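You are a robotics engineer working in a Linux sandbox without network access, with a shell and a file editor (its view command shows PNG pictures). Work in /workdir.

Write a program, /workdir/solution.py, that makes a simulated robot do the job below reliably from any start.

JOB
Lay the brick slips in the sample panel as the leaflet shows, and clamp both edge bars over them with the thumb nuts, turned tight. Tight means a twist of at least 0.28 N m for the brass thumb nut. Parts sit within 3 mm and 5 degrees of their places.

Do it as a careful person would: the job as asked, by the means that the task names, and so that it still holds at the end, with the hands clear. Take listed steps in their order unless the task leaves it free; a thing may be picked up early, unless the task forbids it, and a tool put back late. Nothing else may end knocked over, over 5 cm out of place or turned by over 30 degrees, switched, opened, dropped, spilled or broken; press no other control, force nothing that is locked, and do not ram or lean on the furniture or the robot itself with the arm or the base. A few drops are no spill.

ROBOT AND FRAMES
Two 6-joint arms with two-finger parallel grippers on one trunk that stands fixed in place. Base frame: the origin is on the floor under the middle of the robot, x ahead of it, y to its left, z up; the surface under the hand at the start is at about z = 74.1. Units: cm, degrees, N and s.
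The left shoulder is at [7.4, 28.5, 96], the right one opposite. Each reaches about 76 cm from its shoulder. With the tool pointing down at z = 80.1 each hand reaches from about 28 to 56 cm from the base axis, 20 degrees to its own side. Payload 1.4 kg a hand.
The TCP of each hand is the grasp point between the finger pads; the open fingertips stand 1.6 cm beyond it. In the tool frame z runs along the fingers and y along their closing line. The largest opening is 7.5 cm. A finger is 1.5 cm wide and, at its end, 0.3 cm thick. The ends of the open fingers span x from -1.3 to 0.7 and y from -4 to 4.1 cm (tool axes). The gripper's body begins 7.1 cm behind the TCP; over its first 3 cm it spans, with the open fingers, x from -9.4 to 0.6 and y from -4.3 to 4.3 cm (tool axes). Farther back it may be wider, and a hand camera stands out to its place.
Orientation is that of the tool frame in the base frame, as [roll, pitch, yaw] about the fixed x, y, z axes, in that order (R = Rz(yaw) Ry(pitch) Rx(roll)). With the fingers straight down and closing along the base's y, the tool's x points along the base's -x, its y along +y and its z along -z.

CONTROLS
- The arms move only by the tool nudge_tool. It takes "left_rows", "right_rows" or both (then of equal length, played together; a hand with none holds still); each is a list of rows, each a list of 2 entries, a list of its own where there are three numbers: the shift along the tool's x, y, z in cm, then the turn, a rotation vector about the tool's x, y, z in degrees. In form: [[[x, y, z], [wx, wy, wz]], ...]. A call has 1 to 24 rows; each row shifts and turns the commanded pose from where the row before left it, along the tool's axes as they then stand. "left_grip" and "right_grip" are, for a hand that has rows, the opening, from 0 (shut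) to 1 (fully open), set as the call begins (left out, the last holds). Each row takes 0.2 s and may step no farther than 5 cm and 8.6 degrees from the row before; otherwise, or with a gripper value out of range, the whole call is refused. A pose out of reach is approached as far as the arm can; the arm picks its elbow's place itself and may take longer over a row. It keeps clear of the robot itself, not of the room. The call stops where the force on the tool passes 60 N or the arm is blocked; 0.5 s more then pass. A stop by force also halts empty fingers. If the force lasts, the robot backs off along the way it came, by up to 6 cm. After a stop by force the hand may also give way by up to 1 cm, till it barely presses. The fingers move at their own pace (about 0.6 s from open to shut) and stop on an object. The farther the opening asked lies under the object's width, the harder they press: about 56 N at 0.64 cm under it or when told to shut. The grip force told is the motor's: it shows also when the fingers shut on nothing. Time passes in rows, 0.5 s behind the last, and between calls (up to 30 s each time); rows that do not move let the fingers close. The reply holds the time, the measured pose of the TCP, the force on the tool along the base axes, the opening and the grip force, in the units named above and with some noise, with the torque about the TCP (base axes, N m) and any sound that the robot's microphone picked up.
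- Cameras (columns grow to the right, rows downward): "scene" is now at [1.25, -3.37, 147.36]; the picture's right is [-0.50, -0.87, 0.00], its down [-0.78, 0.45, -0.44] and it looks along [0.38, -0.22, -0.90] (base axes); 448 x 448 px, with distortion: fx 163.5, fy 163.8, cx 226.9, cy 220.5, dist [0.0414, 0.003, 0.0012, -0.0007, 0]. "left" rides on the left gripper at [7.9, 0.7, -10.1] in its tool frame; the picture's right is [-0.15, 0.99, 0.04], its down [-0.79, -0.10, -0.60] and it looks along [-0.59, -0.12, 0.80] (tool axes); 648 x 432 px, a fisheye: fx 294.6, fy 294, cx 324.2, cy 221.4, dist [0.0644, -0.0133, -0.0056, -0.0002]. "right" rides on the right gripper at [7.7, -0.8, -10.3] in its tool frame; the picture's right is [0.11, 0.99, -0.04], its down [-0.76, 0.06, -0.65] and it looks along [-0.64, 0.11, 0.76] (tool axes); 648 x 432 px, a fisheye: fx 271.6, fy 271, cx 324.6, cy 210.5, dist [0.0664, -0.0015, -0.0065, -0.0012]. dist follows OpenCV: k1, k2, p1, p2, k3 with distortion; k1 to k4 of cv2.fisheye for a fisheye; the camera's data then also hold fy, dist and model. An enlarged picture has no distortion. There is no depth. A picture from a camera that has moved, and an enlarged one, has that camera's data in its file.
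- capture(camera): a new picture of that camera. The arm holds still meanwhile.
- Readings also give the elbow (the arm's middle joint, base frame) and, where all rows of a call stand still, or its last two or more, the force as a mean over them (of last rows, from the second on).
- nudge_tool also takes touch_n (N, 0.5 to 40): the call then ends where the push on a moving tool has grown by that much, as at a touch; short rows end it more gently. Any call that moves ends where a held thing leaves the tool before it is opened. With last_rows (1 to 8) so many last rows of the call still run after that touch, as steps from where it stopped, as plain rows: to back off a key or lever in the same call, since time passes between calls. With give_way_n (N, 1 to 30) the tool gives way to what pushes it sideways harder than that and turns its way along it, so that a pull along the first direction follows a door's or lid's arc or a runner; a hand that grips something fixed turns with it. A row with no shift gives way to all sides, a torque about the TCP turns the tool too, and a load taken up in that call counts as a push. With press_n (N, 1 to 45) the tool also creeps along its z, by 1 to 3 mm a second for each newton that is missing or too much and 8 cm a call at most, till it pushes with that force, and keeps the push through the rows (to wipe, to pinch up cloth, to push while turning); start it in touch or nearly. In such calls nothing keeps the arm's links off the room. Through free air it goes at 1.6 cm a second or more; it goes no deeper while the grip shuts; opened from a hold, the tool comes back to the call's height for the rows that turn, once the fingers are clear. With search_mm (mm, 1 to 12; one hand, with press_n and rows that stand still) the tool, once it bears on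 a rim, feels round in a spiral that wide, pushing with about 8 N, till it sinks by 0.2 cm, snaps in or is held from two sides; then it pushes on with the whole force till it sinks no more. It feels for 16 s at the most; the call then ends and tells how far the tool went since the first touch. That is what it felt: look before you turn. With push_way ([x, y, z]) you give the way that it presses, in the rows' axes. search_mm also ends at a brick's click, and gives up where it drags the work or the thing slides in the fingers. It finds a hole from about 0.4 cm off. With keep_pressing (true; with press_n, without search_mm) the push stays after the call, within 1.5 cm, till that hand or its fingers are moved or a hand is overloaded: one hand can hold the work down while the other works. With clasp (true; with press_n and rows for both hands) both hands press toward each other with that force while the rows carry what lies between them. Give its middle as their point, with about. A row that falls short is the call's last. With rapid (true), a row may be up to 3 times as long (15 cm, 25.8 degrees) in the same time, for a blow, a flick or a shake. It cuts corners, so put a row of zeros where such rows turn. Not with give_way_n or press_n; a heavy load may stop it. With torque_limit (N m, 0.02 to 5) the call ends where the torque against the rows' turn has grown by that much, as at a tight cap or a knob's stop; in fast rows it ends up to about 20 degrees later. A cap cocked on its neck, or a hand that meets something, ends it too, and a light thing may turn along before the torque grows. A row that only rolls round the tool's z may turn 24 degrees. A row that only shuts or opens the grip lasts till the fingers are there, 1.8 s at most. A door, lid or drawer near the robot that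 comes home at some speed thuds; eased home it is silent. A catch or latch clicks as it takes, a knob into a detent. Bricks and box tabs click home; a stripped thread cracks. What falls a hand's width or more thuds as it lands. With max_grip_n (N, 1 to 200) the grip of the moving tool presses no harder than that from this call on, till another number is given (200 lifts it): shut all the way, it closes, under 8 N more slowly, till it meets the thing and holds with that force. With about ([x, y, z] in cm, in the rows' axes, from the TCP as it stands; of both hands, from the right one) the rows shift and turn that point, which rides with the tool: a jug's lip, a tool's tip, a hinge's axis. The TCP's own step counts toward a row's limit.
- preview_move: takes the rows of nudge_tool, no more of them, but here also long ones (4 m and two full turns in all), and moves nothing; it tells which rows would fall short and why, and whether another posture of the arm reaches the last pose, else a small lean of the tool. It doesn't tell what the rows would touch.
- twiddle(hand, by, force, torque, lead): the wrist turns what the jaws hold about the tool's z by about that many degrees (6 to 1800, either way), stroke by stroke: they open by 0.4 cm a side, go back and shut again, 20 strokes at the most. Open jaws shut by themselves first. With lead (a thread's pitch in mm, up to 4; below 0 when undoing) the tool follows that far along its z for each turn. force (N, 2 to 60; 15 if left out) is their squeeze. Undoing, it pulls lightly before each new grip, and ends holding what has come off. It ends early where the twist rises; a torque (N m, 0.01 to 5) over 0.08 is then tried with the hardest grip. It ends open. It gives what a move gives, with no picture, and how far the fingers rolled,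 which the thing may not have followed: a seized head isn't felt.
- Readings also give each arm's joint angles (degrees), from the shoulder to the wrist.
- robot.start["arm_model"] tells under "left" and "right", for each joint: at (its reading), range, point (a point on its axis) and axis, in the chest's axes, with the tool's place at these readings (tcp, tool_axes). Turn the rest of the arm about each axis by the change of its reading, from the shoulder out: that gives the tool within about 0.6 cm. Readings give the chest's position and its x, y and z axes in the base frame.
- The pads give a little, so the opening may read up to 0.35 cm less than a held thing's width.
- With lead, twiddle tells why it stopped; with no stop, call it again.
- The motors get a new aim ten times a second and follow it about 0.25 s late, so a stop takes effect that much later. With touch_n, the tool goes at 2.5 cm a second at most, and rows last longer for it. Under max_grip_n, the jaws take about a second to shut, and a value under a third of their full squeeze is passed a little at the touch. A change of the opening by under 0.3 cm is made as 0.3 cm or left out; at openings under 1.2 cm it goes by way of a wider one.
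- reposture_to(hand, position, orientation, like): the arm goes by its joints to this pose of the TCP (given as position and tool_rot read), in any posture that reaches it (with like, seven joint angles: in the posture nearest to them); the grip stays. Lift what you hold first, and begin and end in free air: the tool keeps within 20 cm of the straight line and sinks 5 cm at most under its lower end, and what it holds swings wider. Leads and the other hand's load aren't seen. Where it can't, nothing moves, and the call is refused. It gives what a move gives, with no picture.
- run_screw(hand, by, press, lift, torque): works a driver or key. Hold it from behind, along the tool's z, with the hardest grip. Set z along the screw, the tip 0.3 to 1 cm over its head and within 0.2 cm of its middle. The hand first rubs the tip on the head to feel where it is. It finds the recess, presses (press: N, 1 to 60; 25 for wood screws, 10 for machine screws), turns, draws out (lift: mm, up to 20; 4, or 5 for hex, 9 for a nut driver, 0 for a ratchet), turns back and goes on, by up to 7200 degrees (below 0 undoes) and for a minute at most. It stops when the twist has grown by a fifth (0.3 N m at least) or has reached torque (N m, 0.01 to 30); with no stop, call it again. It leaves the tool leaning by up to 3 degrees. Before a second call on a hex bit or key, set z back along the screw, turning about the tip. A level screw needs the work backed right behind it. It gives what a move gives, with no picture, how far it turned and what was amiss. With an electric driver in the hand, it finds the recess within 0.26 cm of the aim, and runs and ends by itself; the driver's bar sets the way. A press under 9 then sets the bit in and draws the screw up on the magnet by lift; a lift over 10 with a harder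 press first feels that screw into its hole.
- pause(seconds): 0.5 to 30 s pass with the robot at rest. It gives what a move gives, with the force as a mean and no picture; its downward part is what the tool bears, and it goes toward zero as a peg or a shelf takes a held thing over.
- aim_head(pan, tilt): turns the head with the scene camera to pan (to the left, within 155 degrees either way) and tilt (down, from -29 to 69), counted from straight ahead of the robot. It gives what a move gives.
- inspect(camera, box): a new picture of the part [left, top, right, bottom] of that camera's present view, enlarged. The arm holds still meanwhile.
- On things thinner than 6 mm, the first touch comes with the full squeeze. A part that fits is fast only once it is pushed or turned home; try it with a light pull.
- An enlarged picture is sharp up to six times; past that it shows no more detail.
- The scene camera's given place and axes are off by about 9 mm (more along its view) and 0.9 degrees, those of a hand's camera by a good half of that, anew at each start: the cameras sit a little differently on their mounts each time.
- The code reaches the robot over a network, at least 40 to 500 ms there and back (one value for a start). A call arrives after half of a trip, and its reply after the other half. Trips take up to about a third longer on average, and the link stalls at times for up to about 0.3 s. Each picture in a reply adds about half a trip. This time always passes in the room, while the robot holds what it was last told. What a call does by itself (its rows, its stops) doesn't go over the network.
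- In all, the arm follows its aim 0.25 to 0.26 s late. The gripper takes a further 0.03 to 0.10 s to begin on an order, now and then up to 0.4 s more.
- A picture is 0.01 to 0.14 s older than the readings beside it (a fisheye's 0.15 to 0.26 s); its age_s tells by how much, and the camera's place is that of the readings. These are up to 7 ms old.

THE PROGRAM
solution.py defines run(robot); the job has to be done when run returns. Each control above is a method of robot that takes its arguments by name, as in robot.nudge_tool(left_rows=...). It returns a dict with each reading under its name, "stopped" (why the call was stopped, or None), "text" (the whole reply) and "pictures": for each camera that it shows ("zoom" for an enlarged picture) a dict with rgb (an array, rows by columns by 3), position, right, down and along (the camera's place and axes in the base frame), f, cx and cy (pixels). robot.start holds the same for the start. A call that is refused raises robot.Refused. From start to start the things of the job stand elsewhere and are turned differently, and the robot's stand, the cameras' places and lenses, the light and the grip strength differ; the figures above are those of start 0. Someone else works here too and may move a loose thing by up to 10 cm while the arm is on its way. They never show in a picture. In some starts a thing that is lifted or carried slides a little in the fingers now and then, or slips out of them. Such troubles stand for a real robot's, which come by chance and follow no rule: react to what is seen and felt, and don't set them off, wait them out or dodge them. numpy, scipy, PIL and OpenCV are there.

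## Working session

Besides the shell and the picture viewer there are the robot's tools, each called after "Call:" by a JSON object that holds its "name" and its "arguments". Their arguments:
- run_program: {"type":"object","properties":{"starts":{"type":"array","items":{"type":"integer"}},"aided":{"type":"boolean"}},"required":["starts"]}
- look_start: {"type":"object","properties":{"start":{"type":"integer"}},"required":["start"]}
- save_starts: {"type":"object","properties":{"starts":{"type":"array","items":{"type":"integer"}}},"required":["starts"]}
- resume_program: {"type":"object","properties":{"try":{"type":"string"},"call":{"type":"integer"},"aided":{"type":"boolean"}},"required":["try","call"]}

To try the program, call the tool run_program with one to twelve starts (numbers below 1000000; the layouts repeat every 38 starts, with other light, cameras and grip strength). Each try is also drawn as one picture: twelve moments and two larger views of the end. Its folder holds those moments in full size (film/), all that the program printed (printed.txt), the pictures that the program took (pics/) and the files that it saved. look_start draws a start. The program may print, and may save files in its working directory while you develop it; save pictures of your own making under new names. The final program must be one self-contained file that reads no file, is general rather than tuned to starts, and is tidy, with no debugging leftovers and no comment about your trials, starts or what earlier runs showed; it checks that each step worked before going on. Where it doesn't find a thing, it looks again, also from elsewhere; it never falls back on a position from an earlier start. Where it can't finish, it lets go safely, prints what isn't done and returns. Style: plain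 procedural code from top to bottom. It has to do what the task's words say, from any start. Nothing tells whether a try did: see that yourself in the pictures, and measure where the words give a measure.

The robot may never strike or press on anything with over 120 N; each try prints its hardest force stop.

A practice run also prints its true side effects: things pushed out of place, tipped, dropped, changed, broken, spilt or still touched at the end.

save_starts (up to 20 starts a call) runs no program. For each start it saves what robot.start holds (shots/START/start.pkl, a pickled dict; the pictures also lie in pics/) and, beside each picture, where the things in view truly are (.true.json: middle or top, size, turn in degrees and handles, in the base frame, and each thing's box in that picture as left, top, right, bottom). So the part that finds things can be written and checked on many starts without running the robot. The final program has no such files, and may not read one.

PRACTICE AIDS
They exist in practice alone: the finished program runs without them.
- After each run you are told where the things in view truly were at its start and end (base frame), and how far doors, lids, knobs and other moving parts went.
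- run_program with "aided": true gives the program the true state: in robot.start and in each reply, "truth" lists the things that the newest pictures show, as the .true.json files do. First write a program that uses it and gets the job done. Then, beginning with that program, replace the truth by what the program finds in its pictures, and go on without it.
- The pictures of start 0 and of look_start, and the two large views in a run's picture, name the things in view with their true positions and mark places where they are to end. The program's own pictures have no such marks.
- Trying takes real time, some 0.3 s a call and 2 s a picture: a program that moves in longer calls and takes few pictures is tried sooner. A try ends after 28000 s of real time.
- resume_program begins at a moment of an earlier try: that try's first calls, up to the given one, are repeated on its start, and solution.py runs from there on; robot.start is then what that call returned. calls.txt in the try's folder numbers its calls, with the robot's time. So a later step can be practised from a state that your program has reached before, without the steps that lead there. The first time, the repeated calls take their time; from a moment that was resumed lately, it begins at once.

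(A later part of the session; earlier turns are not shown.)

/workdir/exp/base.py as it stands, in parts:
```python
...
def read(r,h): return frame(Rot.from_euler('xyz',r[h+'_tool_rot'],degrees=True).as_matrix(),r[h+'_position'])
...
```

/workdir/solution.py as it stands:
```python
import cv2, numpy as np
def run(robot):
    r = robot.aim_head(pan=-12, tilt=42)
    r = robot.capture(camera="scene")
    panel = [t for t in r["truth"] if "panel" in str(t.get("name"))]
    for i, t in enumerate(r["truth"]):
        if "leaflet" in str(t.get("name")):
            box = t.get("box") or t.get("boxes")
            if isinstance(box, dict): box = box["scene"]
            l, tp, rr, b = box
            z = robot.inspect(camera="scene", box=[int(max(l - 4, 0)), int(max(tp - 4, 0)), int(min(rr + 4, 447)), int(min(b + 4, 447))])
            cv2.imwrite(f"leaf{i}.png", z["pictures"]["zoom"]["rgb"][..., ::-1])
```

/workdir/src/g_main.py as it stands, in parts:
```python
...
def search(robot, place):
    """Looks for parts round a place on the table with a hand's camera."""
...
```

Call:
{"name": "run_program", "arguments": {"starts": [301,304,307,310,313,316,319,322,325,328,331,334], "aided": true}}

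```text
start 301: the program ran to its end; ended at 1 s after 2 calls; force stops 0; side effects: none; picture: runs/060_start301/film.png
truly, at the start (base frame, cm): sample panel middle [43.8, -19.1, 76.1], turned -92.0 degrees; yellow brick slip middle [39.3, 14.0, 74.6], turned 154.0 degrees; yellow brick slip middle [36.3, -48.8, 74.6], turned 4.0 degrees; red brick slip middle [38.7, 31.3, 74.6], turned 78.0 degrees; red brick slip middle [40.2, -59.1, 74.6], turned -164.0 degrees; brown half slip middle [61.1, 14.0, 74.6], turned 73.0 degrees; brown half slip middle [48.8, 25.9, 74.6], turned -17.0 degrees; brown half slip middle [59.3, -37.1, 74.6], turned -83.0 degrees; brown half slip middle [67.8, -56.2, 74.6], turned -143.0 degrees; edge bar middle [29.1, -5.2, 74.3], turned 0.0 degrees; edge bar middle [27.1, -31.4, 74.3], turned 6.0 degrees; brass thumb nut middle [58.6, 4.1, 74.6], turned -64.0 degrees; brass thumb nut middle [59.1, -15.2, 74.6], turned 59.0 degrees; fence nut middle [48.7, 44.9, 74.6], turned -139.0 degrees
truly, at the end (base frame, cm): sample panel middle [43.8, -19.1, 76.1], turned -92.0 degrees; yellow brick slip middle [39.3, 14.0, 74.6], turned 154.0 degrees; yellow brick slip middle [36.3, -48.8, 74.6], turned 4.0 degrees; red brick slip middle [38.7, 31.3, 74.6], turned 78.0 degrees; red brick slip middle [40.2, -59.1, 74.6], turned -164.0 degrees; brown half slip middle [61.1, 14.0, 74.6], turned 73.0 degrees; brown half slip middle [48.8, 25.9, 74.6], turned -17.0 degrees; brown half slip middle [59.3, -37.1, 74.6], turned -83.0 degrees; brown half slip middle [67.8, -56.2, 74.6], turned -143.0 degrees; edge bar middle [29.1, -5.2, 74.3], turned 0.0 degrees; edge bar middle [27.1, -31.4, 74.3], turned 6.0 degrees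; brass thumb nut middle [58.6, 4.1, 74.6], turned -64.0 degrees; brass thumb nut middle [59.1, -15.2, 74.6], turned 59.0 degrees; fence nut middle [48.7, 44.9, 74.6], turned -139.0 degrees

start 304: the program ran to its end; ended at 2 s after 2 calls; force stops 0; side effects: none; picture: runs/060_start304/film.png
truly, at the start (base frame, cm): sample panel middle [38.7, -32.9, 76.2], turned -103.0 degrees; yellow brick slip middle [39.0, 1.1, 74.8], turned -132.0 degrees; yellow brick slip middle [29.7, -61.9, 74.8], turned -6.0 degrees; red brick slip middle [41.2, 16.2, 74.8], turned 177.0 degrees; red brick slip middle [25.8, -73.3, 74.8], turned 147.0 degrees; brown half slip middle [52.3, -0.8, 74.8], turned 161.0 degrees; brown half slip middle [55.7, 10.6, 74.8], turned 46.0 degrees; brown half slip middle [54.4, -76.7, 74.8], turned -28.0 degrees; brown half slip middle [50.4, -65.8, 74.8], turned -140.0 degrees; edge bar middle [24.2, -14.0, 74.6], turned -14.0 degrees; edge bar middle [23.4, -35.7, 74.6], turned -15.0 degrees; brass thumb nut middle [53.1, -49.5, 74.8], turned 83.0 degrees; brass thumb nut middle [56.9, -16.5, 74.8], turned 111.0 degrees; fence nut middle [48.9, 30.4, 74.9], turned -96.0 degrees; cross screwdriver middle [36.0, 39.8, 75.6], turned 55.0 degrees
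truly, at the end (base frame, cm): sample panel middle [38.7, -32.9, 76.2], turned -103.0 degrees; yellow brick slip middle [39.0, 1.1, 74.8], turned -132.0 degrees; yellow brick slip middle [29.7, -61.9, 74.8], turned -6.0 degrees; red brick slip middle [41.2, 16.2, 74.8], turned 177.0 degrees; red brick slip middle [25.8, -73.3, 74.8], turned 147.0 degrees; brown half slip middle [52.3, -0.8, 74.8], turned 161.0 degrees; brown half slip middle [55.7, 10.6, 74.8], turned 46.0 degrees; brown half slip middle [54.4, -76.7, 74.8], turned -28.0 degrees; brown half slip middle [50.4, -65.8, 74.8], turned -140.0 degrees; edge bar middle [24.2, -14.0, 74.6], turned -14.0 degrees; edge bar middle [23.4, -35.7, 74.6], turned -15.0 degrees; brass thumb nut middle [53.1, -49.5, 74.8], turned 83.0 degrees; brass thumb nut middle [56.9, -16.5, 74.8], turned 111.0 degrees; fence nut middle [48.9, 30.4, 74.9], turned -96.0 degrees; cross screwdriver middle [36.0, 39.8, 75.6], turned 55.0 degrees

start 307: the program ran to its end; ended at 2 s after 2 calls; force stops 0; side effects: none; picture: runs/060_start307/film.png
truly, at the start (base frame, cm): sample panel middle [38.4, -14.8, 75.8], turned -95.0 degrees; yellow brick slip middle [33.3, 24.9, 74.4], turned -7.0 degrees; yellow brick slip middle [28.5, -45.0, 74.4], turned 8.0 degrees; red brick slip middle [34.3, 15.9, 74.4], turned -12.0 degrees; red brick slip middle [29.4, -61.2, 74.4], turned 142.0 degrees; brown half slip middle [57.2, 7.5, 74.4], turned -113.0 degrees; brown half slip middle [34.4, 36.2, 74.4], turned -109.0 degrees; brown half slip middle [59.3, -42.6, 74.4], turned 7.0 degrees; brown half slip middle [52.2, -57.6, 74.4], turned -150.0 degrees; edge bar middle [24.8, -1.5, 74.1], turned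 -5.0 degrees; edge bar middle [21.9, -25.5, 74.1], turned -5.0 degrees; brass thumb nut middle [52.1, 17.8, 74.4], turned -47.0 degrees; brass thumb nut middle [36.4, -50.8, 74.4], turned 133.0 degrees
truly, at the end (base frame, cm): sample panel middle [38.4, -14.8, 75.8], turned -95.0 degrees; yellow brick slip middle [33.3, 24.9, 74.4], turned -7.0 degrees; yellow brick slip middle [28.5, -45.0, 74.4], turned 8.0 degrees; red brick slip middle [34.3, 15.9, 74.4], turned -12.0 degrees; red brick slip middle [29.4, -61.2, 74.4], turned 142.0 degrees; brown half slip middle [57.2, 7.5, 74.4], turned -113.0 degrees; brown half slip middle [34.4, 36.2, 74.4], turned -109.0 degrees; brown half slip middle [59.3, -42.6, 74.4], turned 7.0 degrees; brown half slip middle [52.2, -57.6, 74.4], turned -150.0 degrees; edge bar middle [24.8, -1.5, 74.1], turned -5.0 degrees; edge bar middle [21.9, -25.5, 74.1], turned -5.0 degrees; brass thumb nut middle [52.1, 17.8, 74.4], turned -47.0 degrees; brass thumb nut middle [36.4, -50.8, 74.4], turned 133.0 degrees

start 310: the program ran to its end; ended at 2 s after 2 calls; force stops 0; side effects: none; picture: runs/060_start310/film.png
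truly, at the start (base frame, cm): sample panel middle [37.1, -26.7, 76.8], turned -95.0 degrees; yellow brick slip middle [45.7, 20.8, 75.5], turned -20.0 degrees; yellow brick slip middle [26.5, -54.9, 75.5], turned 10.0 degrees; red brick slip middle [28.8, -66.2, 75.5], turned 171.0 degrees; red brick slip middle [21.7, -39.3, 75.5], turned -96.0 degrees; brown half slip middle [75.1, -8.8, 75.5], turned -128.0 degrees; brown half slip middle [43.4, 9.0, 75.5], turned -80.0 degrees; brown half slip middle [64.9, -66.7, 75.5], turned -138.0 degrees; brown half slip middle [45.8, -68.7, 75.5], turned 3.0 degrees; edge bar middle [22.2, -17.3, 75.3], turned -4.0 degrees; edge bar middle [29.2, 10.4, 75.3], turned -7.0 degrees; brass thumb nut middle [57.7, -16.1, 75.5], turned 34.0 degrees; brass thumb nut middle [59.4, -20.9, 75.5], turned 169.0 degrees
truly, at the end (base frame, cm): sample panel middle [37.1, -26.7, 76.8], turned -95.0 degrees; yellow brick slip middle [45.7, 20.8, 75.5], turned -20.0 degrees; yellow brick slip middle [26.5, -54.9, 75.5], turned 10.0 degrees; red brick slip middle [28.8, -66.2, 75.5], turned 171.0 degrees; red brick slip middle [21.7, -39.3, 75.5], turned -96.0 degrees; brown half slip middle [75.1, -8.8, 75.5], turned -128.0 degrees; brown half slip middle [43.4, 9.0, 75.5], turned -80.0 degrees; brown half slip middle [64.9, -66.7, 75.5], turned -138.0 degrees; brown half slip middle [45.8, -68.7, 75.5], turned 3.0 degrees; edge bar middle [22.2, -17.3, 75.3], turned -4.0 degrees; edge bar middle [29.2, 10.4, 75.3], turned -7.0 degrees; brass thumb nut middle [57.7, -16.1, 75.5], turned 34.0 degrees; brass thumb nut middle [59.4, -20.9, 75.5], turned 169.0 degrees

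start 313: the program crashed; ended at 2 s after 2 calls; force stops 0; side effects: none; picture: runs/060_start313/film.png
truly, at the start (base frame, cm): sample panel middle [33.7, -26.0, 75.8], turned -95.0 degrees; yellow brick slip middle [26.9, 21.5, 74.3], turned -103.0 degrees; yellow brick slip middle [34.5, 4.3, 74.3], turned 168.0 degrees; red brick slip middle [24.3, -74.2, 74.3], turned 99.0 degrees; red brick slip middle [26.1, -56.7, 74.3], turned -12.0 degrees; brown half slip middle [52.8, 17.8, 74.3], turned 90.0 degrees; brown half slip middle [36.6, 15.5, 74.3], turned 100.0 degrees; brown half slip middle [50.3, -47.7, 74.3], turned -75.0 degrees; brown half slip middle [46.7, -64.8, 74.3], turned 120.0 degrees; edge bar middle [18.5, -14.1, 74.0], turned -5.0 degrees; edge bar middle [16.9, -38.9, 74.0], turned -4.0 degrees; brass thumb nut middle [56.4, -6.1, 74.3], turned -13.0 degrees; brass thumb nut middle [51.0, -30.5, 74.3], turned -32.0 degrees; leaflet middle [68.6, -30.5, 86.0], turned -98.0 degrees
truly, at the end (base frame, cm): sample panel middle [33.7, -26.0, 75.8], turned -95.0 degrees; yellow brick slip middle [26.9, 21.5, 74.3], turned -103.0 degrees; yellow brick slip middle [34.5, 4.3, 74.3], turned 168.0 degrees; red brick slip middle [24.3, -74.2, 74.3], turned 99.0 degrees; red brick slip middle [26.1, -56.7, 74.3], turned -12.0 degrees; brown half slip middle [52.8, 17.8, 74.3], turned 90.0 degrees; brown half slip middle [36.6, 15.5, 74.3], turned 100.0 degrees; brown half slip middle [50.3, -47.7, 74.3], turned -75.0 degrees; brown half slip middle [46.7, -64.8, 74.3], turned 120.0 degrees; edge bar middle [18.5, -14.1, 74.0], turned -5.0 degrees; edge bar middle [16.9, -38.9, 74.0], turned -4.0 degrees; brass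 thumb nut middle [56.4, -6.1, 74.3], turned -13.0 degrees; brass thumb nut middle [51.0, -30.5, 74.3], turned -32.0 degrees; leaflet middle [68.6, -30.5, 86.0], turned -98.0 degrees
Traceback (most recent call last):
  File "solution.py", line 10, in run
    l, tp, rr, b = box
    ^^^^^^^^^^^^
TypeError: cannot unpack non-iterable NoneType object

start 316: the program ran to its end; ended at 2 s after 2 calls; force stops 0; side effects: none; picture: runs/060_start316/film.png
truly, at the start (base frame, cm): sample panel middle [45.6, -23.0, 77.1], turned -91.0 degrees; yellow brick slip middle [39.8, 6.3, 75.5], turned -1.0 degrees; yellow brick slip middle [35.8, -52.0, 75.5], turned -3.0 degrees; red brick slip middle [41.0, 24.9, 75.5], turned -3.0 degrees; red brick slip middle [34.4, -64.0, 75.5], turned 23.0 degrees; brown half slip middle [63.9, 8.4, 75.5], turned -12.0 degrees; brown half slip middle [38.9, 15.1, 75.5], turned -16.0 degrees; brown half slip middle [57.2, -51.5, 75.5], turned 179.0 degrees; brown half slip middle [61.1, -65.5, 75.5], turned 151.0 degrees; edge bar middle [31.0, -10.1, 75.2], turned -1.0 degrees; edge bar middle [29.9, -34.6, 75.2], turned -1.0 degrees; brass thumb nut middle [66.8, 1.1, 75.5], turned 102.0 degrees; brass thumb nut middle [60.6, -9.5, 75.5], turned -25.0 degrees; fence nut middle [49.6, 38.6, 75.4], turned -98.0 degrees
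truly, at the end (base frame, cm): sample panel middle [45.6, -23.0, 77.1], turned -91.0 degrees; yellow brick slip middle [39.8, 6.3, 75.5], turned -1.0 degrees; yellow brick slip middle [35.8, -52.0, 75.5], turned -3.0 degrees; red brick slip middle [41.0, 24.9, 75.5], turned -3.0 degrees; red brick slip middle [34.4, -64.0, 75.5], turned 23.0 degrees; brown half slip middle [63.9, 8.4, 75.5], turned -12.0 degrees; brown half slip middle [38.9, 15.1, 75.5], turned -16.0 degrees; brown half slip middle [57.2, -51.5, 75.5], turned 179.0 degrees; brown half slip middle [61.1, -65.5, 75.5], turned 151.0 degrees; edge bar middle [31.0, -10.1, 75.2], turned -1.0 degrees; edge bar middle [29.9, -34.6, 75.2], turned -1.0 degrees; brass thumb nut middle [66.8, 1.1, 75.5], turned 102.0 degrees; brass thumb nut middle [60.6, -9.5, 75.5], turned -25.0 degrees; fence nut middle [49.6, 38.6, 75.4], turned -98.0 degrees

start 319: the program ran to its end; ended at 1 s after 2 calls; force stops 0; side effects: none; picture: runs/060_start319/film.png
truly, at the start (base frame, cm): sample panel middle [45.7, -20.6, 75.5], turned 102.0 degrees; yellow brick slip middle [41.0, 8.5, 74.1], turned 11.0 degrees; yellow brick slip middle [43.7, 18.2, 74.1], turned 16.0 degrees; red brick slip middle [39.2, -60.9, 74.1], turned -30.0 degrees; red brick slip middle [44.0, -48.5, 74.1], turned 9.0 degrees; brown half slip middle [53.9, 29.7, 74.1], turned 168.0 degrees; brown half slip middle [32.5, 27.6, 74.1], turned -85.0 degrees; brown half slip middle [72.0, -42.2, 74.1], turned -92.0 degrees; brown half slip middle [62.7, -53.7, 74.1], turned 177.0 degrees; edge bar middle [28.4, -9.9, 73.8], turned 11.0 degrees; edge bar middle [30.5, -32.7, 73.8], turned -2.0 degrees; brass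 thumb nut middle [63.9, 11.0, 74.1], turned 0.0 degrees; brass thumb nut middle [60.6, -43.9, 74.1], turned -98.0 degrees; fence nut middle [41.8, 42.5, 74.1], turned -56.0 degrees; cross screwdriver middle [24.3, 51.9, 74.9], turned 77.0 degrees; fence nut middle [43.7, 50.2, 74.1], turned -108.0 degrees
truly, at the end (base frame, cm): sample panel middle [45.7, -20.6, 75.5], turned 102.0 degrees; yellow brick slip middle [41.0, 8.5, 74.1], turned 11.0 degrees; yellow brick slip middle [43.7, 18.2, 74.1], turned 16.0 degrees; red brick slip middle [39.2, -60.9, 74.1], turned -30.0 degrees; red brick slip middle [44.0, -48.5, 74.1], turned 9.0 degrees; brown half slip middle [53.9, 29.7, 74.1], turned 168.0 degrees; brown half slip middle [32.5, 27.6, 74.1], turned -85.0 degrees; brown half slip middle [72.0, -42.2, 74.1], turned -92.0 degrees; brown half slip middle [62.7, -53.7, 74.1], turned 177.0 degrees; edge bar middle [28.4, -9.9, 73.8], turned 11.0 degrees; edge bar middle [30.5, -32.7, 73.8], turned -2.0 degrees; brass thumb nut middle [63.9, 11.0, 74.1], turned 0.0 degrees; brass thumb nut middle [60.6, -43.9, 74.1], turned -98.0 degrees; fence nut middle [41.8, 42.5, 74.1], turned -56.0 degrees; cross screwdriver middle [24.3, 51.9, 74.9], turned 77.0 degrees; fence nut middle [43.7, 50.2, 74.1], turned -108.0 degrees

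start 322: the program ran to its end; ended at 2 s after 2 calls; force stops 0; side effects: none; picture: runs/060_start322/film.png
truly, at the start (base frame, cm): sample panel middle [41.4, -18.4, 76.8], turned -93.0 degrees; yellow brick slip middle [41.3, 18.5, 75.2], turned 9.0 degrees; yellow brick slip middle [30.6, -52.7, 75.2], turned 7.0 degrees; red brick slip middle [38.8, 31.8, 75.2], turned 158.0 degrees; red brick slip middle [43.4, -61.3, 75.2], turned 173.0 degrees; brown half slip middle [44.9, 10.0, 75.2], turned 172.0 degrees; brown half slip middle [57.0, 29.4, 75.2], turned -16.0 degrees; brown half slip middle [55.0, -49.6, 75.2], turned 18.0 degrees; brown half slip middle [64.3, -57.8, 75.2], turned 171.0 degrees; edge bar middle [25.4, 2.2, 74.9], turned 0.0 degrees; edge bar middle [25.1, -23.7, 74.9], turned -6.0 degrees; brass thumb nut middle [55.8, -21.9, 75.2], turned 169.0 degrees; brass thumb nut middle [57.0, -7.4, 75.2], turned -145.0 degrees; fence nut middle [47.2, 44.6, 75.2], turned -94.0 degrees; fence nut middle [47.4, 51.1, 75.2], turned -84.0 degrees; handle knob middle [60.7, 49.2, 77.1], turned -54.0 degrees
truly, at the end (base frame, cm): sample panel middle [41.4, -18.4, 76.8], turned -93.0 degrees; yellow brick slip middle [41.3, 18.5, 75.2], turned 9.0 degrees; yellow brick slip middle [30.6, -52.7, 75.2], turned 7.0 degrees; red brick slip middle [38.8, 31.8, 75.2], turned 158.0 degrees; red brick slip middle [43.4, -61.3, 75.2], turned 173.0 degrees; brown half slip middle [44.9, 10.0, 75.2], turned 172.0 degrees; brown half slip middle [57.0, 29.4, 75.2], turned -16.0 degrees; brown half slip middle [55.0, -49.6, 75.2], turned 18.0 degrees; brown half slip middle [64.3, -57.8, 75.2], turned 171.0 degrees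; edge bar middle [25.4, 2.2, 74.9], turned 0.0 degrees; edge bar middle [25.1, -23.7, 74.9], turned -6.0 degrees; brass thumb nut middle [55.8, -21.9, 75.2], turned 169.0 degrees; brass thumb nut middle [57.0, -7.4, 75.2], turned -145.0 degrees; fence nut middle [47.2, 44.6, 75.2], turned -94.0 degrees; fence nut middle [47.4, 51.1, 75.2], turned -84.0 degrees; handle knob middle [60.7, 49.2, 77.1], turned -54.0 degrees

start 325: the program ran to its end; ended at 1 s after 2 calls; force stops 0; side effects: none; picture: runs/060_start325/film.png
truly, at the start (base frame, cm): sample panel middle [42.9, -5.7, 77.0], turned -92.0 degrees; yellow brick slip middle [33.0, 39.9, 75.5], turned 126.0 degrees; yellow brick slip middle [39.5, -54.8, 75.5], turned 74.0 degrees; red brick slip middle [41.6, 24.4, 75.5], turned -15.0 degrees; red brick slip middle [57.6, -38.6, 75.5], turned -180.0 degrees; brown half slip middle [64.2, 24.2, 75.5], turned -79.0 degrees; brown half slip middle [65.9, 33.8, 75.5], turned 10.0 degrees; brown half slip middle [35.5, -36.6, 75.5], turned 7.0 degrees; brown half slip middle [54.2, -48.6, 75.5], turned 50.0 degrees; edge bar middle [27.6, 7.9, 75.3], turned 1.0 degrees; edge bar middle [26.9, -17.6, 75.3], turned -3.0 degrees; brass thumb nut middle [56.6, 7.8, 75.5], turned -160.0 degrees; brass thumb nut middle [32.9, -30.7, 75.5], turned 38.0 degrees
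truly, at the end (base frame, cm): sample panel middle [42.9, -5.7, 77.0], turned -92.0 degrees; yellow brick slip middle [33.0, 39.9, 75.5], turned 126.0 degrees; yellow brick slip middle [39.5, -54.8, 75.5], turned 74.0 degrees; red brick slip middle [41.6, 24.4, 75.5], turned -15.0 degrees; red brick slip middle [57.6, -38.6, 75.5], turned -180.0 degrees; brown half slip middle [64.2, 24.2, 75.5], turned -79.0 degrees; brown half slip middle [65.9, 33.8, 75.5], turned 10.0 degrees; brown half slip middle [35.5, -36.6, 75.5], turned 7.0 degrees; brown half slip middle [54.2, -48.6, 75.5], turned 50.0 degrees; edge bar middle [27.6, 7.9, 75.3], turned 1.0 degrees; edge bar middle [26.9, -17.6, 75.3], turned -3.0 degrees; brass thumb nut middle [56.6, 7.8, 75.5], turned -160.0 degrees; brass thumb nut middle [32.9, -30.7, 75.5], turned 38.0 degrees

start 328: the program ran to its end; ended at 1 s after 2 calls; force stops 0; side effects: none; picture: runs/060_start328/film.png
truly, at the start (base frame, cm): sample panel middle [39.9, -27.8, 76.1], turned -96.0 degrees; yellow brick slip middle [37.2, 1.9, 74.6], turned 178.0 degrees; yellow brick slip middle [44.0, -57.0, 74.6], turned -7.0 degrees; red brick slip middle [49.6, 19.5, 74.6], turned 88.0 degrees; red brick slip middle [26.3, -66.0, 74.6], turned -15.0 degrees; brown half slip middle [59.5, 4.4, 74.6], turned -83.0 degrees; brown half slip middle [33.3, 14.3, 74.6], turned -106.0 degrees; brown half slip middle [64.3, -68.3, 74.6], turned -62.0 degrees; brown half slip middle [52.4, -69.1, 74.6], turned -172.0 degrees; edge bar middle [26.4, -12.8, 74.4], turned -5.0 degrees; edge bar middle [24.5, -35.3, 74.4], turned -8.0 degrees; brass thumb nut middle [58.4, -7.1, 74.6], turned 70.0 degrees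; brass thumb nut middle [53.6, -35.9, 74.6], turned -74.0 degrees; fence nut middle [48.8, 34.6, 74.7], turned -37.0 degrees
truly, at the end (base frame, cm): sample panel middle [39.9, -27.8, 76.1], turned -96.0 degrees; yellow brick slip middle [37.2, 1.9, 74.6], turned 178.0 degrees; yellow brick slip middle [44.0, -57.0, 74.6], turned -7.0 degrees; red brick slip middle [49.6, 19.5, 74.6], turned 88.0 degrees; red brick slip middle [26.3, -66.0, 74.6], turned -15.0 degrees; brown half slip middle [59.5, 4.4, 74.6], turned -83.0 degrees; brown half slip middle [33.3, 14.3, 74.6], turned -106.0 degrees; brown half slip middle [64.3, -68.3, 74.6], turned -62.0 degrees; brown half slip middle [52.4, -69.1, 74.6], turned -172.0 degrees; edge bar middle [26.4, -12.8, 74.4], turned -5.0 degrees; edge bar middle [24.5, -35.3, 74.4], turned -8.0 degrees; brass thumb nut middle [58.4, -7.1, 74.6], turned 70.0 degrees; brass thumb nut middle [53.6, -35.9, 74.6], turned -74.0 degrees; fence nut middle [48.8, 34.6, 74.7], turned -37.0 degrees

start 331: the program ran to its end; ended at 2 s after 2 calls; force stops 0; side effects: none; picture: runs/060_start331/film.png
truly, at the start (base frame, cm): sample panel middle [38.6, -20.0, 77.2], turned -91.0 degrees; yellow brick slip middle [29.2, 24.3, 75.7], turned -87.0 degrees; yellow brick slip middle [28.6, -52.7, 75.7], turned 3.0 degrees; red brick slip middle [32.0, 9.5, 75.7], turned 4.0 degrees; red brick slip middle [30.6, -64.0, 75.7], turned -5.0 degrees; brown half slip middle [50.8, 27.5, 75.7], turned -159.0 degrees; brown half slip middle [48.9, 15.2, 75.7], turned -149.0 degrees; brown half slip middle [56.9, -47.0, 75.7], turned -46.0 degrees; brown half slip middle [54.9, -58.5, 75.7], turned 15.0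 degrees; edge bar middle [23.2, -7.4, 75.5], turned 1.0 degrees; edge bar middle [21.4, -31.7, 75.5], turned -5.0 degrees; brass thumb nut middle [54.1, 6.7, 75.7], turned 130.0 degrees; brass thumb nut middle [44.6, -47.7, 75.7], turned 138.0 degrees; fence nut middle [40.8, 44.0, 75.8], turned -62.0 degrees; fence nut middle [40.9, 50.0, 75.8], turned -93.0 degrees; cross screwdriver middle [30.8, 57.3, 76.4], turned 119.0 degrees
truly, at the end (base frame, cm): sample panel middle [38.6, -20.0, 77.2], turned -91.0 degrees; yellow brick slip middle [29.2, 24.3, 75.7], turned -87.0 degrees; yellow brick slip middle [28.6, -52.7, 75.7], turned 3.0 degrees; red brick slip middle [32.0, 9.5, 75.7], turned 4.0 degrees; red brick slip middle [30.6, -64.0, 75.7], turned -5.0 degrees; brown half slip middle [50.8, 27.5, 75.7], turned -159.0 degrees; brown half slip middle [48.9, 15.2, 75.7], turned -149.0 degrees; brown half slip middle [56.9, -47.0, 75.7], turned -46.0 degrees; brown half slip middle [54.9, -58.5, 75.7], turned 15.0 degrees; edge bar middle [23.2, -7.4, 75.5], turned 1.0 degrees; edge bar middle [21.4, -31.7, 75.5], turned -5.0 degrees; brass thumb nut middle [54.1, 6.7, 75.7], turned 130.0 degrees; brass thumb nut middle [44.6, -47.7, 75.7], turned 138.0 degrees; fence nut middle [40.8, 44.0, 75.8], turned -62.0 degrees; fence nut middle [40.9, 50.0, 75.8], turned -93.0 degrees; cross screwdriver middle [30.8, 57.3, 76.4], turned 119.0 degrees

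start 334: the program ran to its end; ended at 2 s after 2 calls; force stops 0; side effects: none; picture: runs/060_start334/film.png
truly, at the start (base frame, cm): sample panel middle [37.2, -15.1, 76.0], turned -87.0 degrees; yellow brick slip middle [23.0, -35.0, 74.7], turned -89.0 degrees; yellow brick slip middle [34.3, 10.9, 74.7], turned -178.0 degrees; red brick slip middle [32.5, -58.0, 74.7], turned 179.0 degrees; red brick slip middle [30.6, -49.7, 74.7], turned -3.0 degrees; brown half slip middle [54.4, 4.6, 74.7], turned -133.0 degrees; brown half slip middle [34.2, 23.8, 74.7], turned 4.0 degrees; brown half slip middle [69.6, -55.3, 74.7], turned -93.0 degrees; brown half slip middle [51.8, -51.6, 74.7], turned 67.0 degrees; edge bar middle [23.0, -5.9, 74.4], turned 1.0 degrees; edge bar middle [20.3, 31.0, 74.4], turned 7.0 degrees; brass thumb nut middle [55.0, -8.3, 74.7], turned 172.0 degrees; brass thumb nut middle [51.0, -37.0, 74.7], turned 15.0 degrees; fence nut middle [37.0, 43.9, 74.7], turned -137.0 degrees; fence nut middle [37.4, 51.4, 74.7], turned -67.0 degrees; handle knob middle [49.3, 52.3, 76.5], turned -118.0 degrees
truly, at the end (base frame, cm): sample panel middle [37.2, -15.1, 76.0], turned -87.0 degrees; yellow brick slip middle [23.0, -35.0, 74.7], turned -89.0 degrees; yellow brick slip middle [34.3, 10.9, 74.7], turned -178.0 degrees; red brick slip middle [32.5, -58.0, 74.7], turned 179.0 degrees; red brick slip middle [30.6, -49.7, 74.7], turned -3.0 degrees; brown half slip middle [54.4, 4.6, 74.7], turned -133.0 degrees; brown half slip middle [34.2, 23.8, 74.7], turned 4.0 degrees; brown half slip middle [69.6, -55.3, 74.7], turned -93.0 degrees; brown half slip middle [51.8, -51.6, 74.7], turned 67.0 degrees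; edge bar middle [23.0, -5.9, 74.4], turned 1.0 degrees; edge bar middle [20.3, 31.0, 74.4], turned 7.0 degrees; brass thumb nut middle [55.0, -8.3, 74.7], turned 172.0 degrees; brass thumb nut middle [51.0, -37.0, 74.7], turned 15.0 degrees; fence nut middle [37.0, 43.9, 74.7], turned -137.0 degrees; fence nut middle [37.4, 51.4, 74.7], turned -67.0 degrees; handle knob middle [49.3, 52.3, 76.5], turned -118.0 degrees
```

```bash
cd /workdir && cat src/[a-g]_*.py > solution.py; cat > /tmp/leaf.py <<'E'
import glob,json,numpy as np,cv2,re,os
from scipy.spatial.transform import Rotation
out=[]
for d in sorted(glob.glob('runs/05[469]_start*')):
    s=int(d.split('start')[1])
    t=json.load(open(f'shots/{s%38}/pics/000_scene.true.json'))
    p=[x for x in t['things'] if x['name']=='sample panel']
    if not p: continue
    c=np.array(p[0]['centre'])+[32,0,10]
    best=None
    for f in glob.glob(d+'/pics/*_left.json')+glob.glob(d+'/pics/*_right.json')+glob.glob(d+'/pics/*_scene.json'):
        j=json.load(open(f)); v=c-j['position']; n=np.linalg.norm(v)
        q=np.array([v@j['right'],v@j['down'],v@j['along']])/n
        a=np.arccos(q[2]); px=q[:2]/np.hypot(*q[:2])*a
        if abs(px[1])>0.5 or a>0.8 or v[0]<15: continue
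        sc=j['f']/n*(v[0]/n)
        if best is None or sc>best[0]: best=(sc,f,j,px,n)
    sc,f,j,px,n=best
    im=cv2.imread(f[:-4]+'png'); u,v=j['cx']+j['f']*px[0],j['cy']+j['f']*px[1]; r=j['f']*26/n
    M=np.array([[r/210,0,u-r],[0,r/210,v-r*150/210]])
    o=cv2.warpAffine(im,M,(420,300),flags=cv2.INTER_CUBIC|cv2.WARP_INVERSE_MAP)
    cv2.putText(o,d[5:]+' '+f[-14:-5],(2,12),0,0.45,(0,0,255)); out.append(o)
out=out[:16]
while len(out)%4: out.append(out[0]*0)
cv2.imwrite('/tmp/a.png',np.vstack([np.hstack(out[i:i+4]) for i in range(0,len(out),4)]))
E
python3 /tmp/leaf.py; ls runs/002_start1 runs/004_start1 runs/005_start2 runs/005_start2/pics | head -60; cat exp/peek.py | head -20
```

```text
runs/002_start1:
pics

runs/004_start1:
calls.txt
film
film.png
log.pkl
pics
printed.txt
solution.py

runs/005_start2:
calls.txt
film
film.png
log.pkl
pics
printed.txt
solution.py

runs/005_start2/pics:
000_left.json
000_left.png
000_right.json
000_right.png
000_scene.json
000_scene.png
005_scene.json
005_scene.png
006_zoom.json
006_zoom.png
007_zoom.json
007_zoom.png
008_zoom.json
008_zoom.png
009_zoom.json
009_zoom.png

def run(robot):
    s=robot.start
    print('\n'.join(l for l in s['text'].split('\n') if l.startswith('left') and 'elbow' not in l)[:700], s['stopped'])
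    print([(t['centre'],t['tilt']) for t in s.get('truth') or [] if t['name'] in('brass thumb nut','sample panel')])
```

View /tmp/a.png

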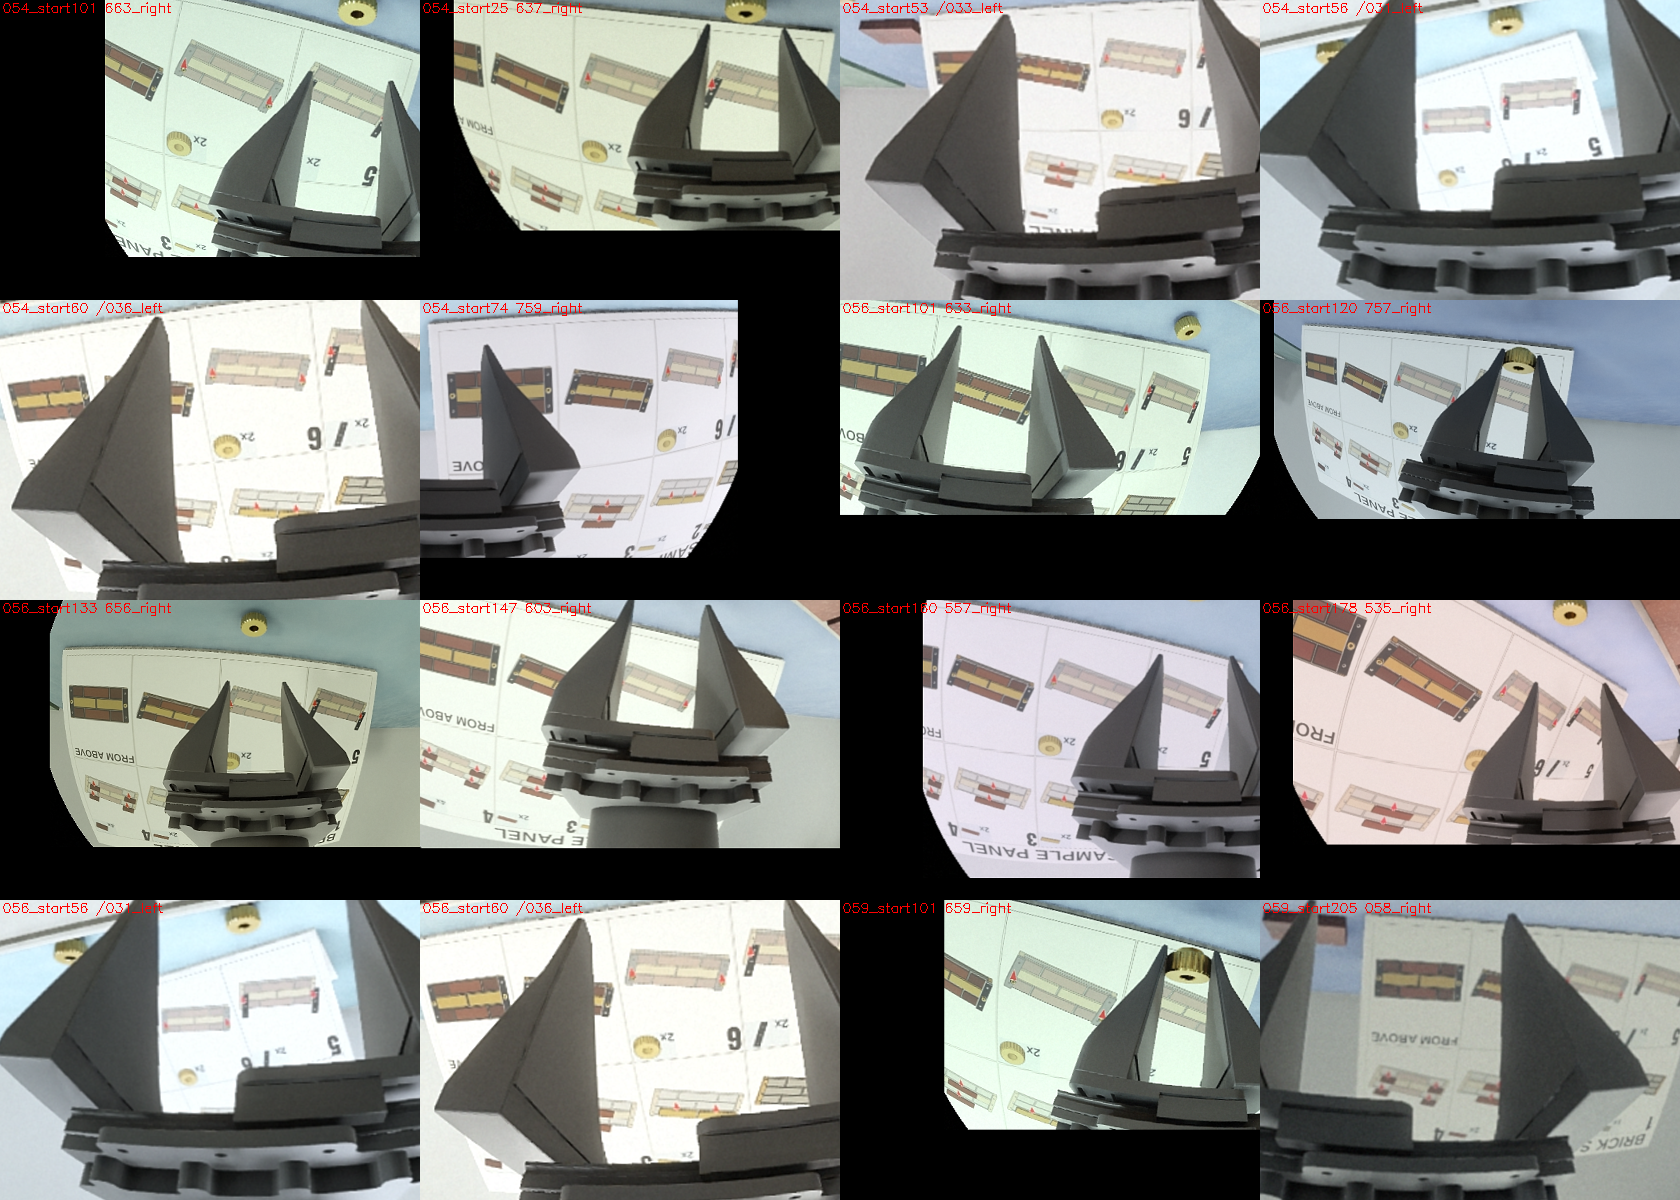

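```bash
cd /workdir && cat > tools/fin.sh <<'E'
#!/bin/bash
cd /workdir; python3 - <<'P'
import glob,ast,re
s=''.join(open(f).read() for f in sorted(glob.glob('src/[a-g]_*.py'))).rstrip()+'\n'
open('solution.py','w').write(s)
t=ast.parse(s)
loads=[n.id for n in ast.walk(t) if isinstance(n,ast.Name) and isinstance(n.ctx,ast.Load)]
for n in t.body:
    names=[n.name] if isinstance(n,(ast.FunctionDef,ast.ClassDef)) else [x.id for tg in getattr(n,'targets',[]) for x in ast.walk(tg) if isinstance(x,ast.Name)]
    for a in names:
        if a not in loads and a!='run': print('unused',a)
for f in ast.walk(t):
    if isinstance(f,ast.FunctionDef):
        l={n.id for n in ast.walk(f) if isinstance(n,ast.Name) and isinstance(n.ctx,ast.Load)}
        st={n.id for n in ast.walk(f) if isinstance(n,ast.Name) and isinstance(n.ctx,ast.Store)}|{a.arg for a in f.args.args}
        u=[a for a in st-l if not a.startswith('_')]
        if u: print(f.name,'unused locals',u)
print(len(s.split('\n')),'lines; longest',max(map(len,s.split('\n'))), '; triple blanks',s.count('\n\n\n\n'))
print([l for l in s.split('\n') if re.search(r'truth|open\(|pickle|imwrite|start \d|trial|debug',l)])
P
E
chmod +x tools/fin.sh; tools/fin.sh; grep -n "print(" solution.py; cp solution.py /tmp/final_v1.py
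```

```text
1907 lines; longest 157 ; triple blanks 0
[]
659:def footprint(kind, T, margin=0.0):
681:    cells = footprint(part["kind"], part["pose"])
682:    alike = [footprint(kind, T, margin) for kind, T in others if LOOKS[kind] == LOOKS[part["kind"]]]
726:    return np.percentile(panel_heights()[footprint(kind, T, -0.6)], [20, 80]).mean()
748:    panel = footprint("panel", world["panel"], 4)
749:    kit = np.any([footprint(part["kind"], part["pose"], 2.6) for part in world["parts"]] + [panel], 0)
1874:            print(f"A step failed: {trouble}.")
1900:        print(f"Giving up: {trouble}.")
1906:    print("Not done: " + ", ".join(undone) if undone else "The panel is laid and both thumb nuts are tight.")
```

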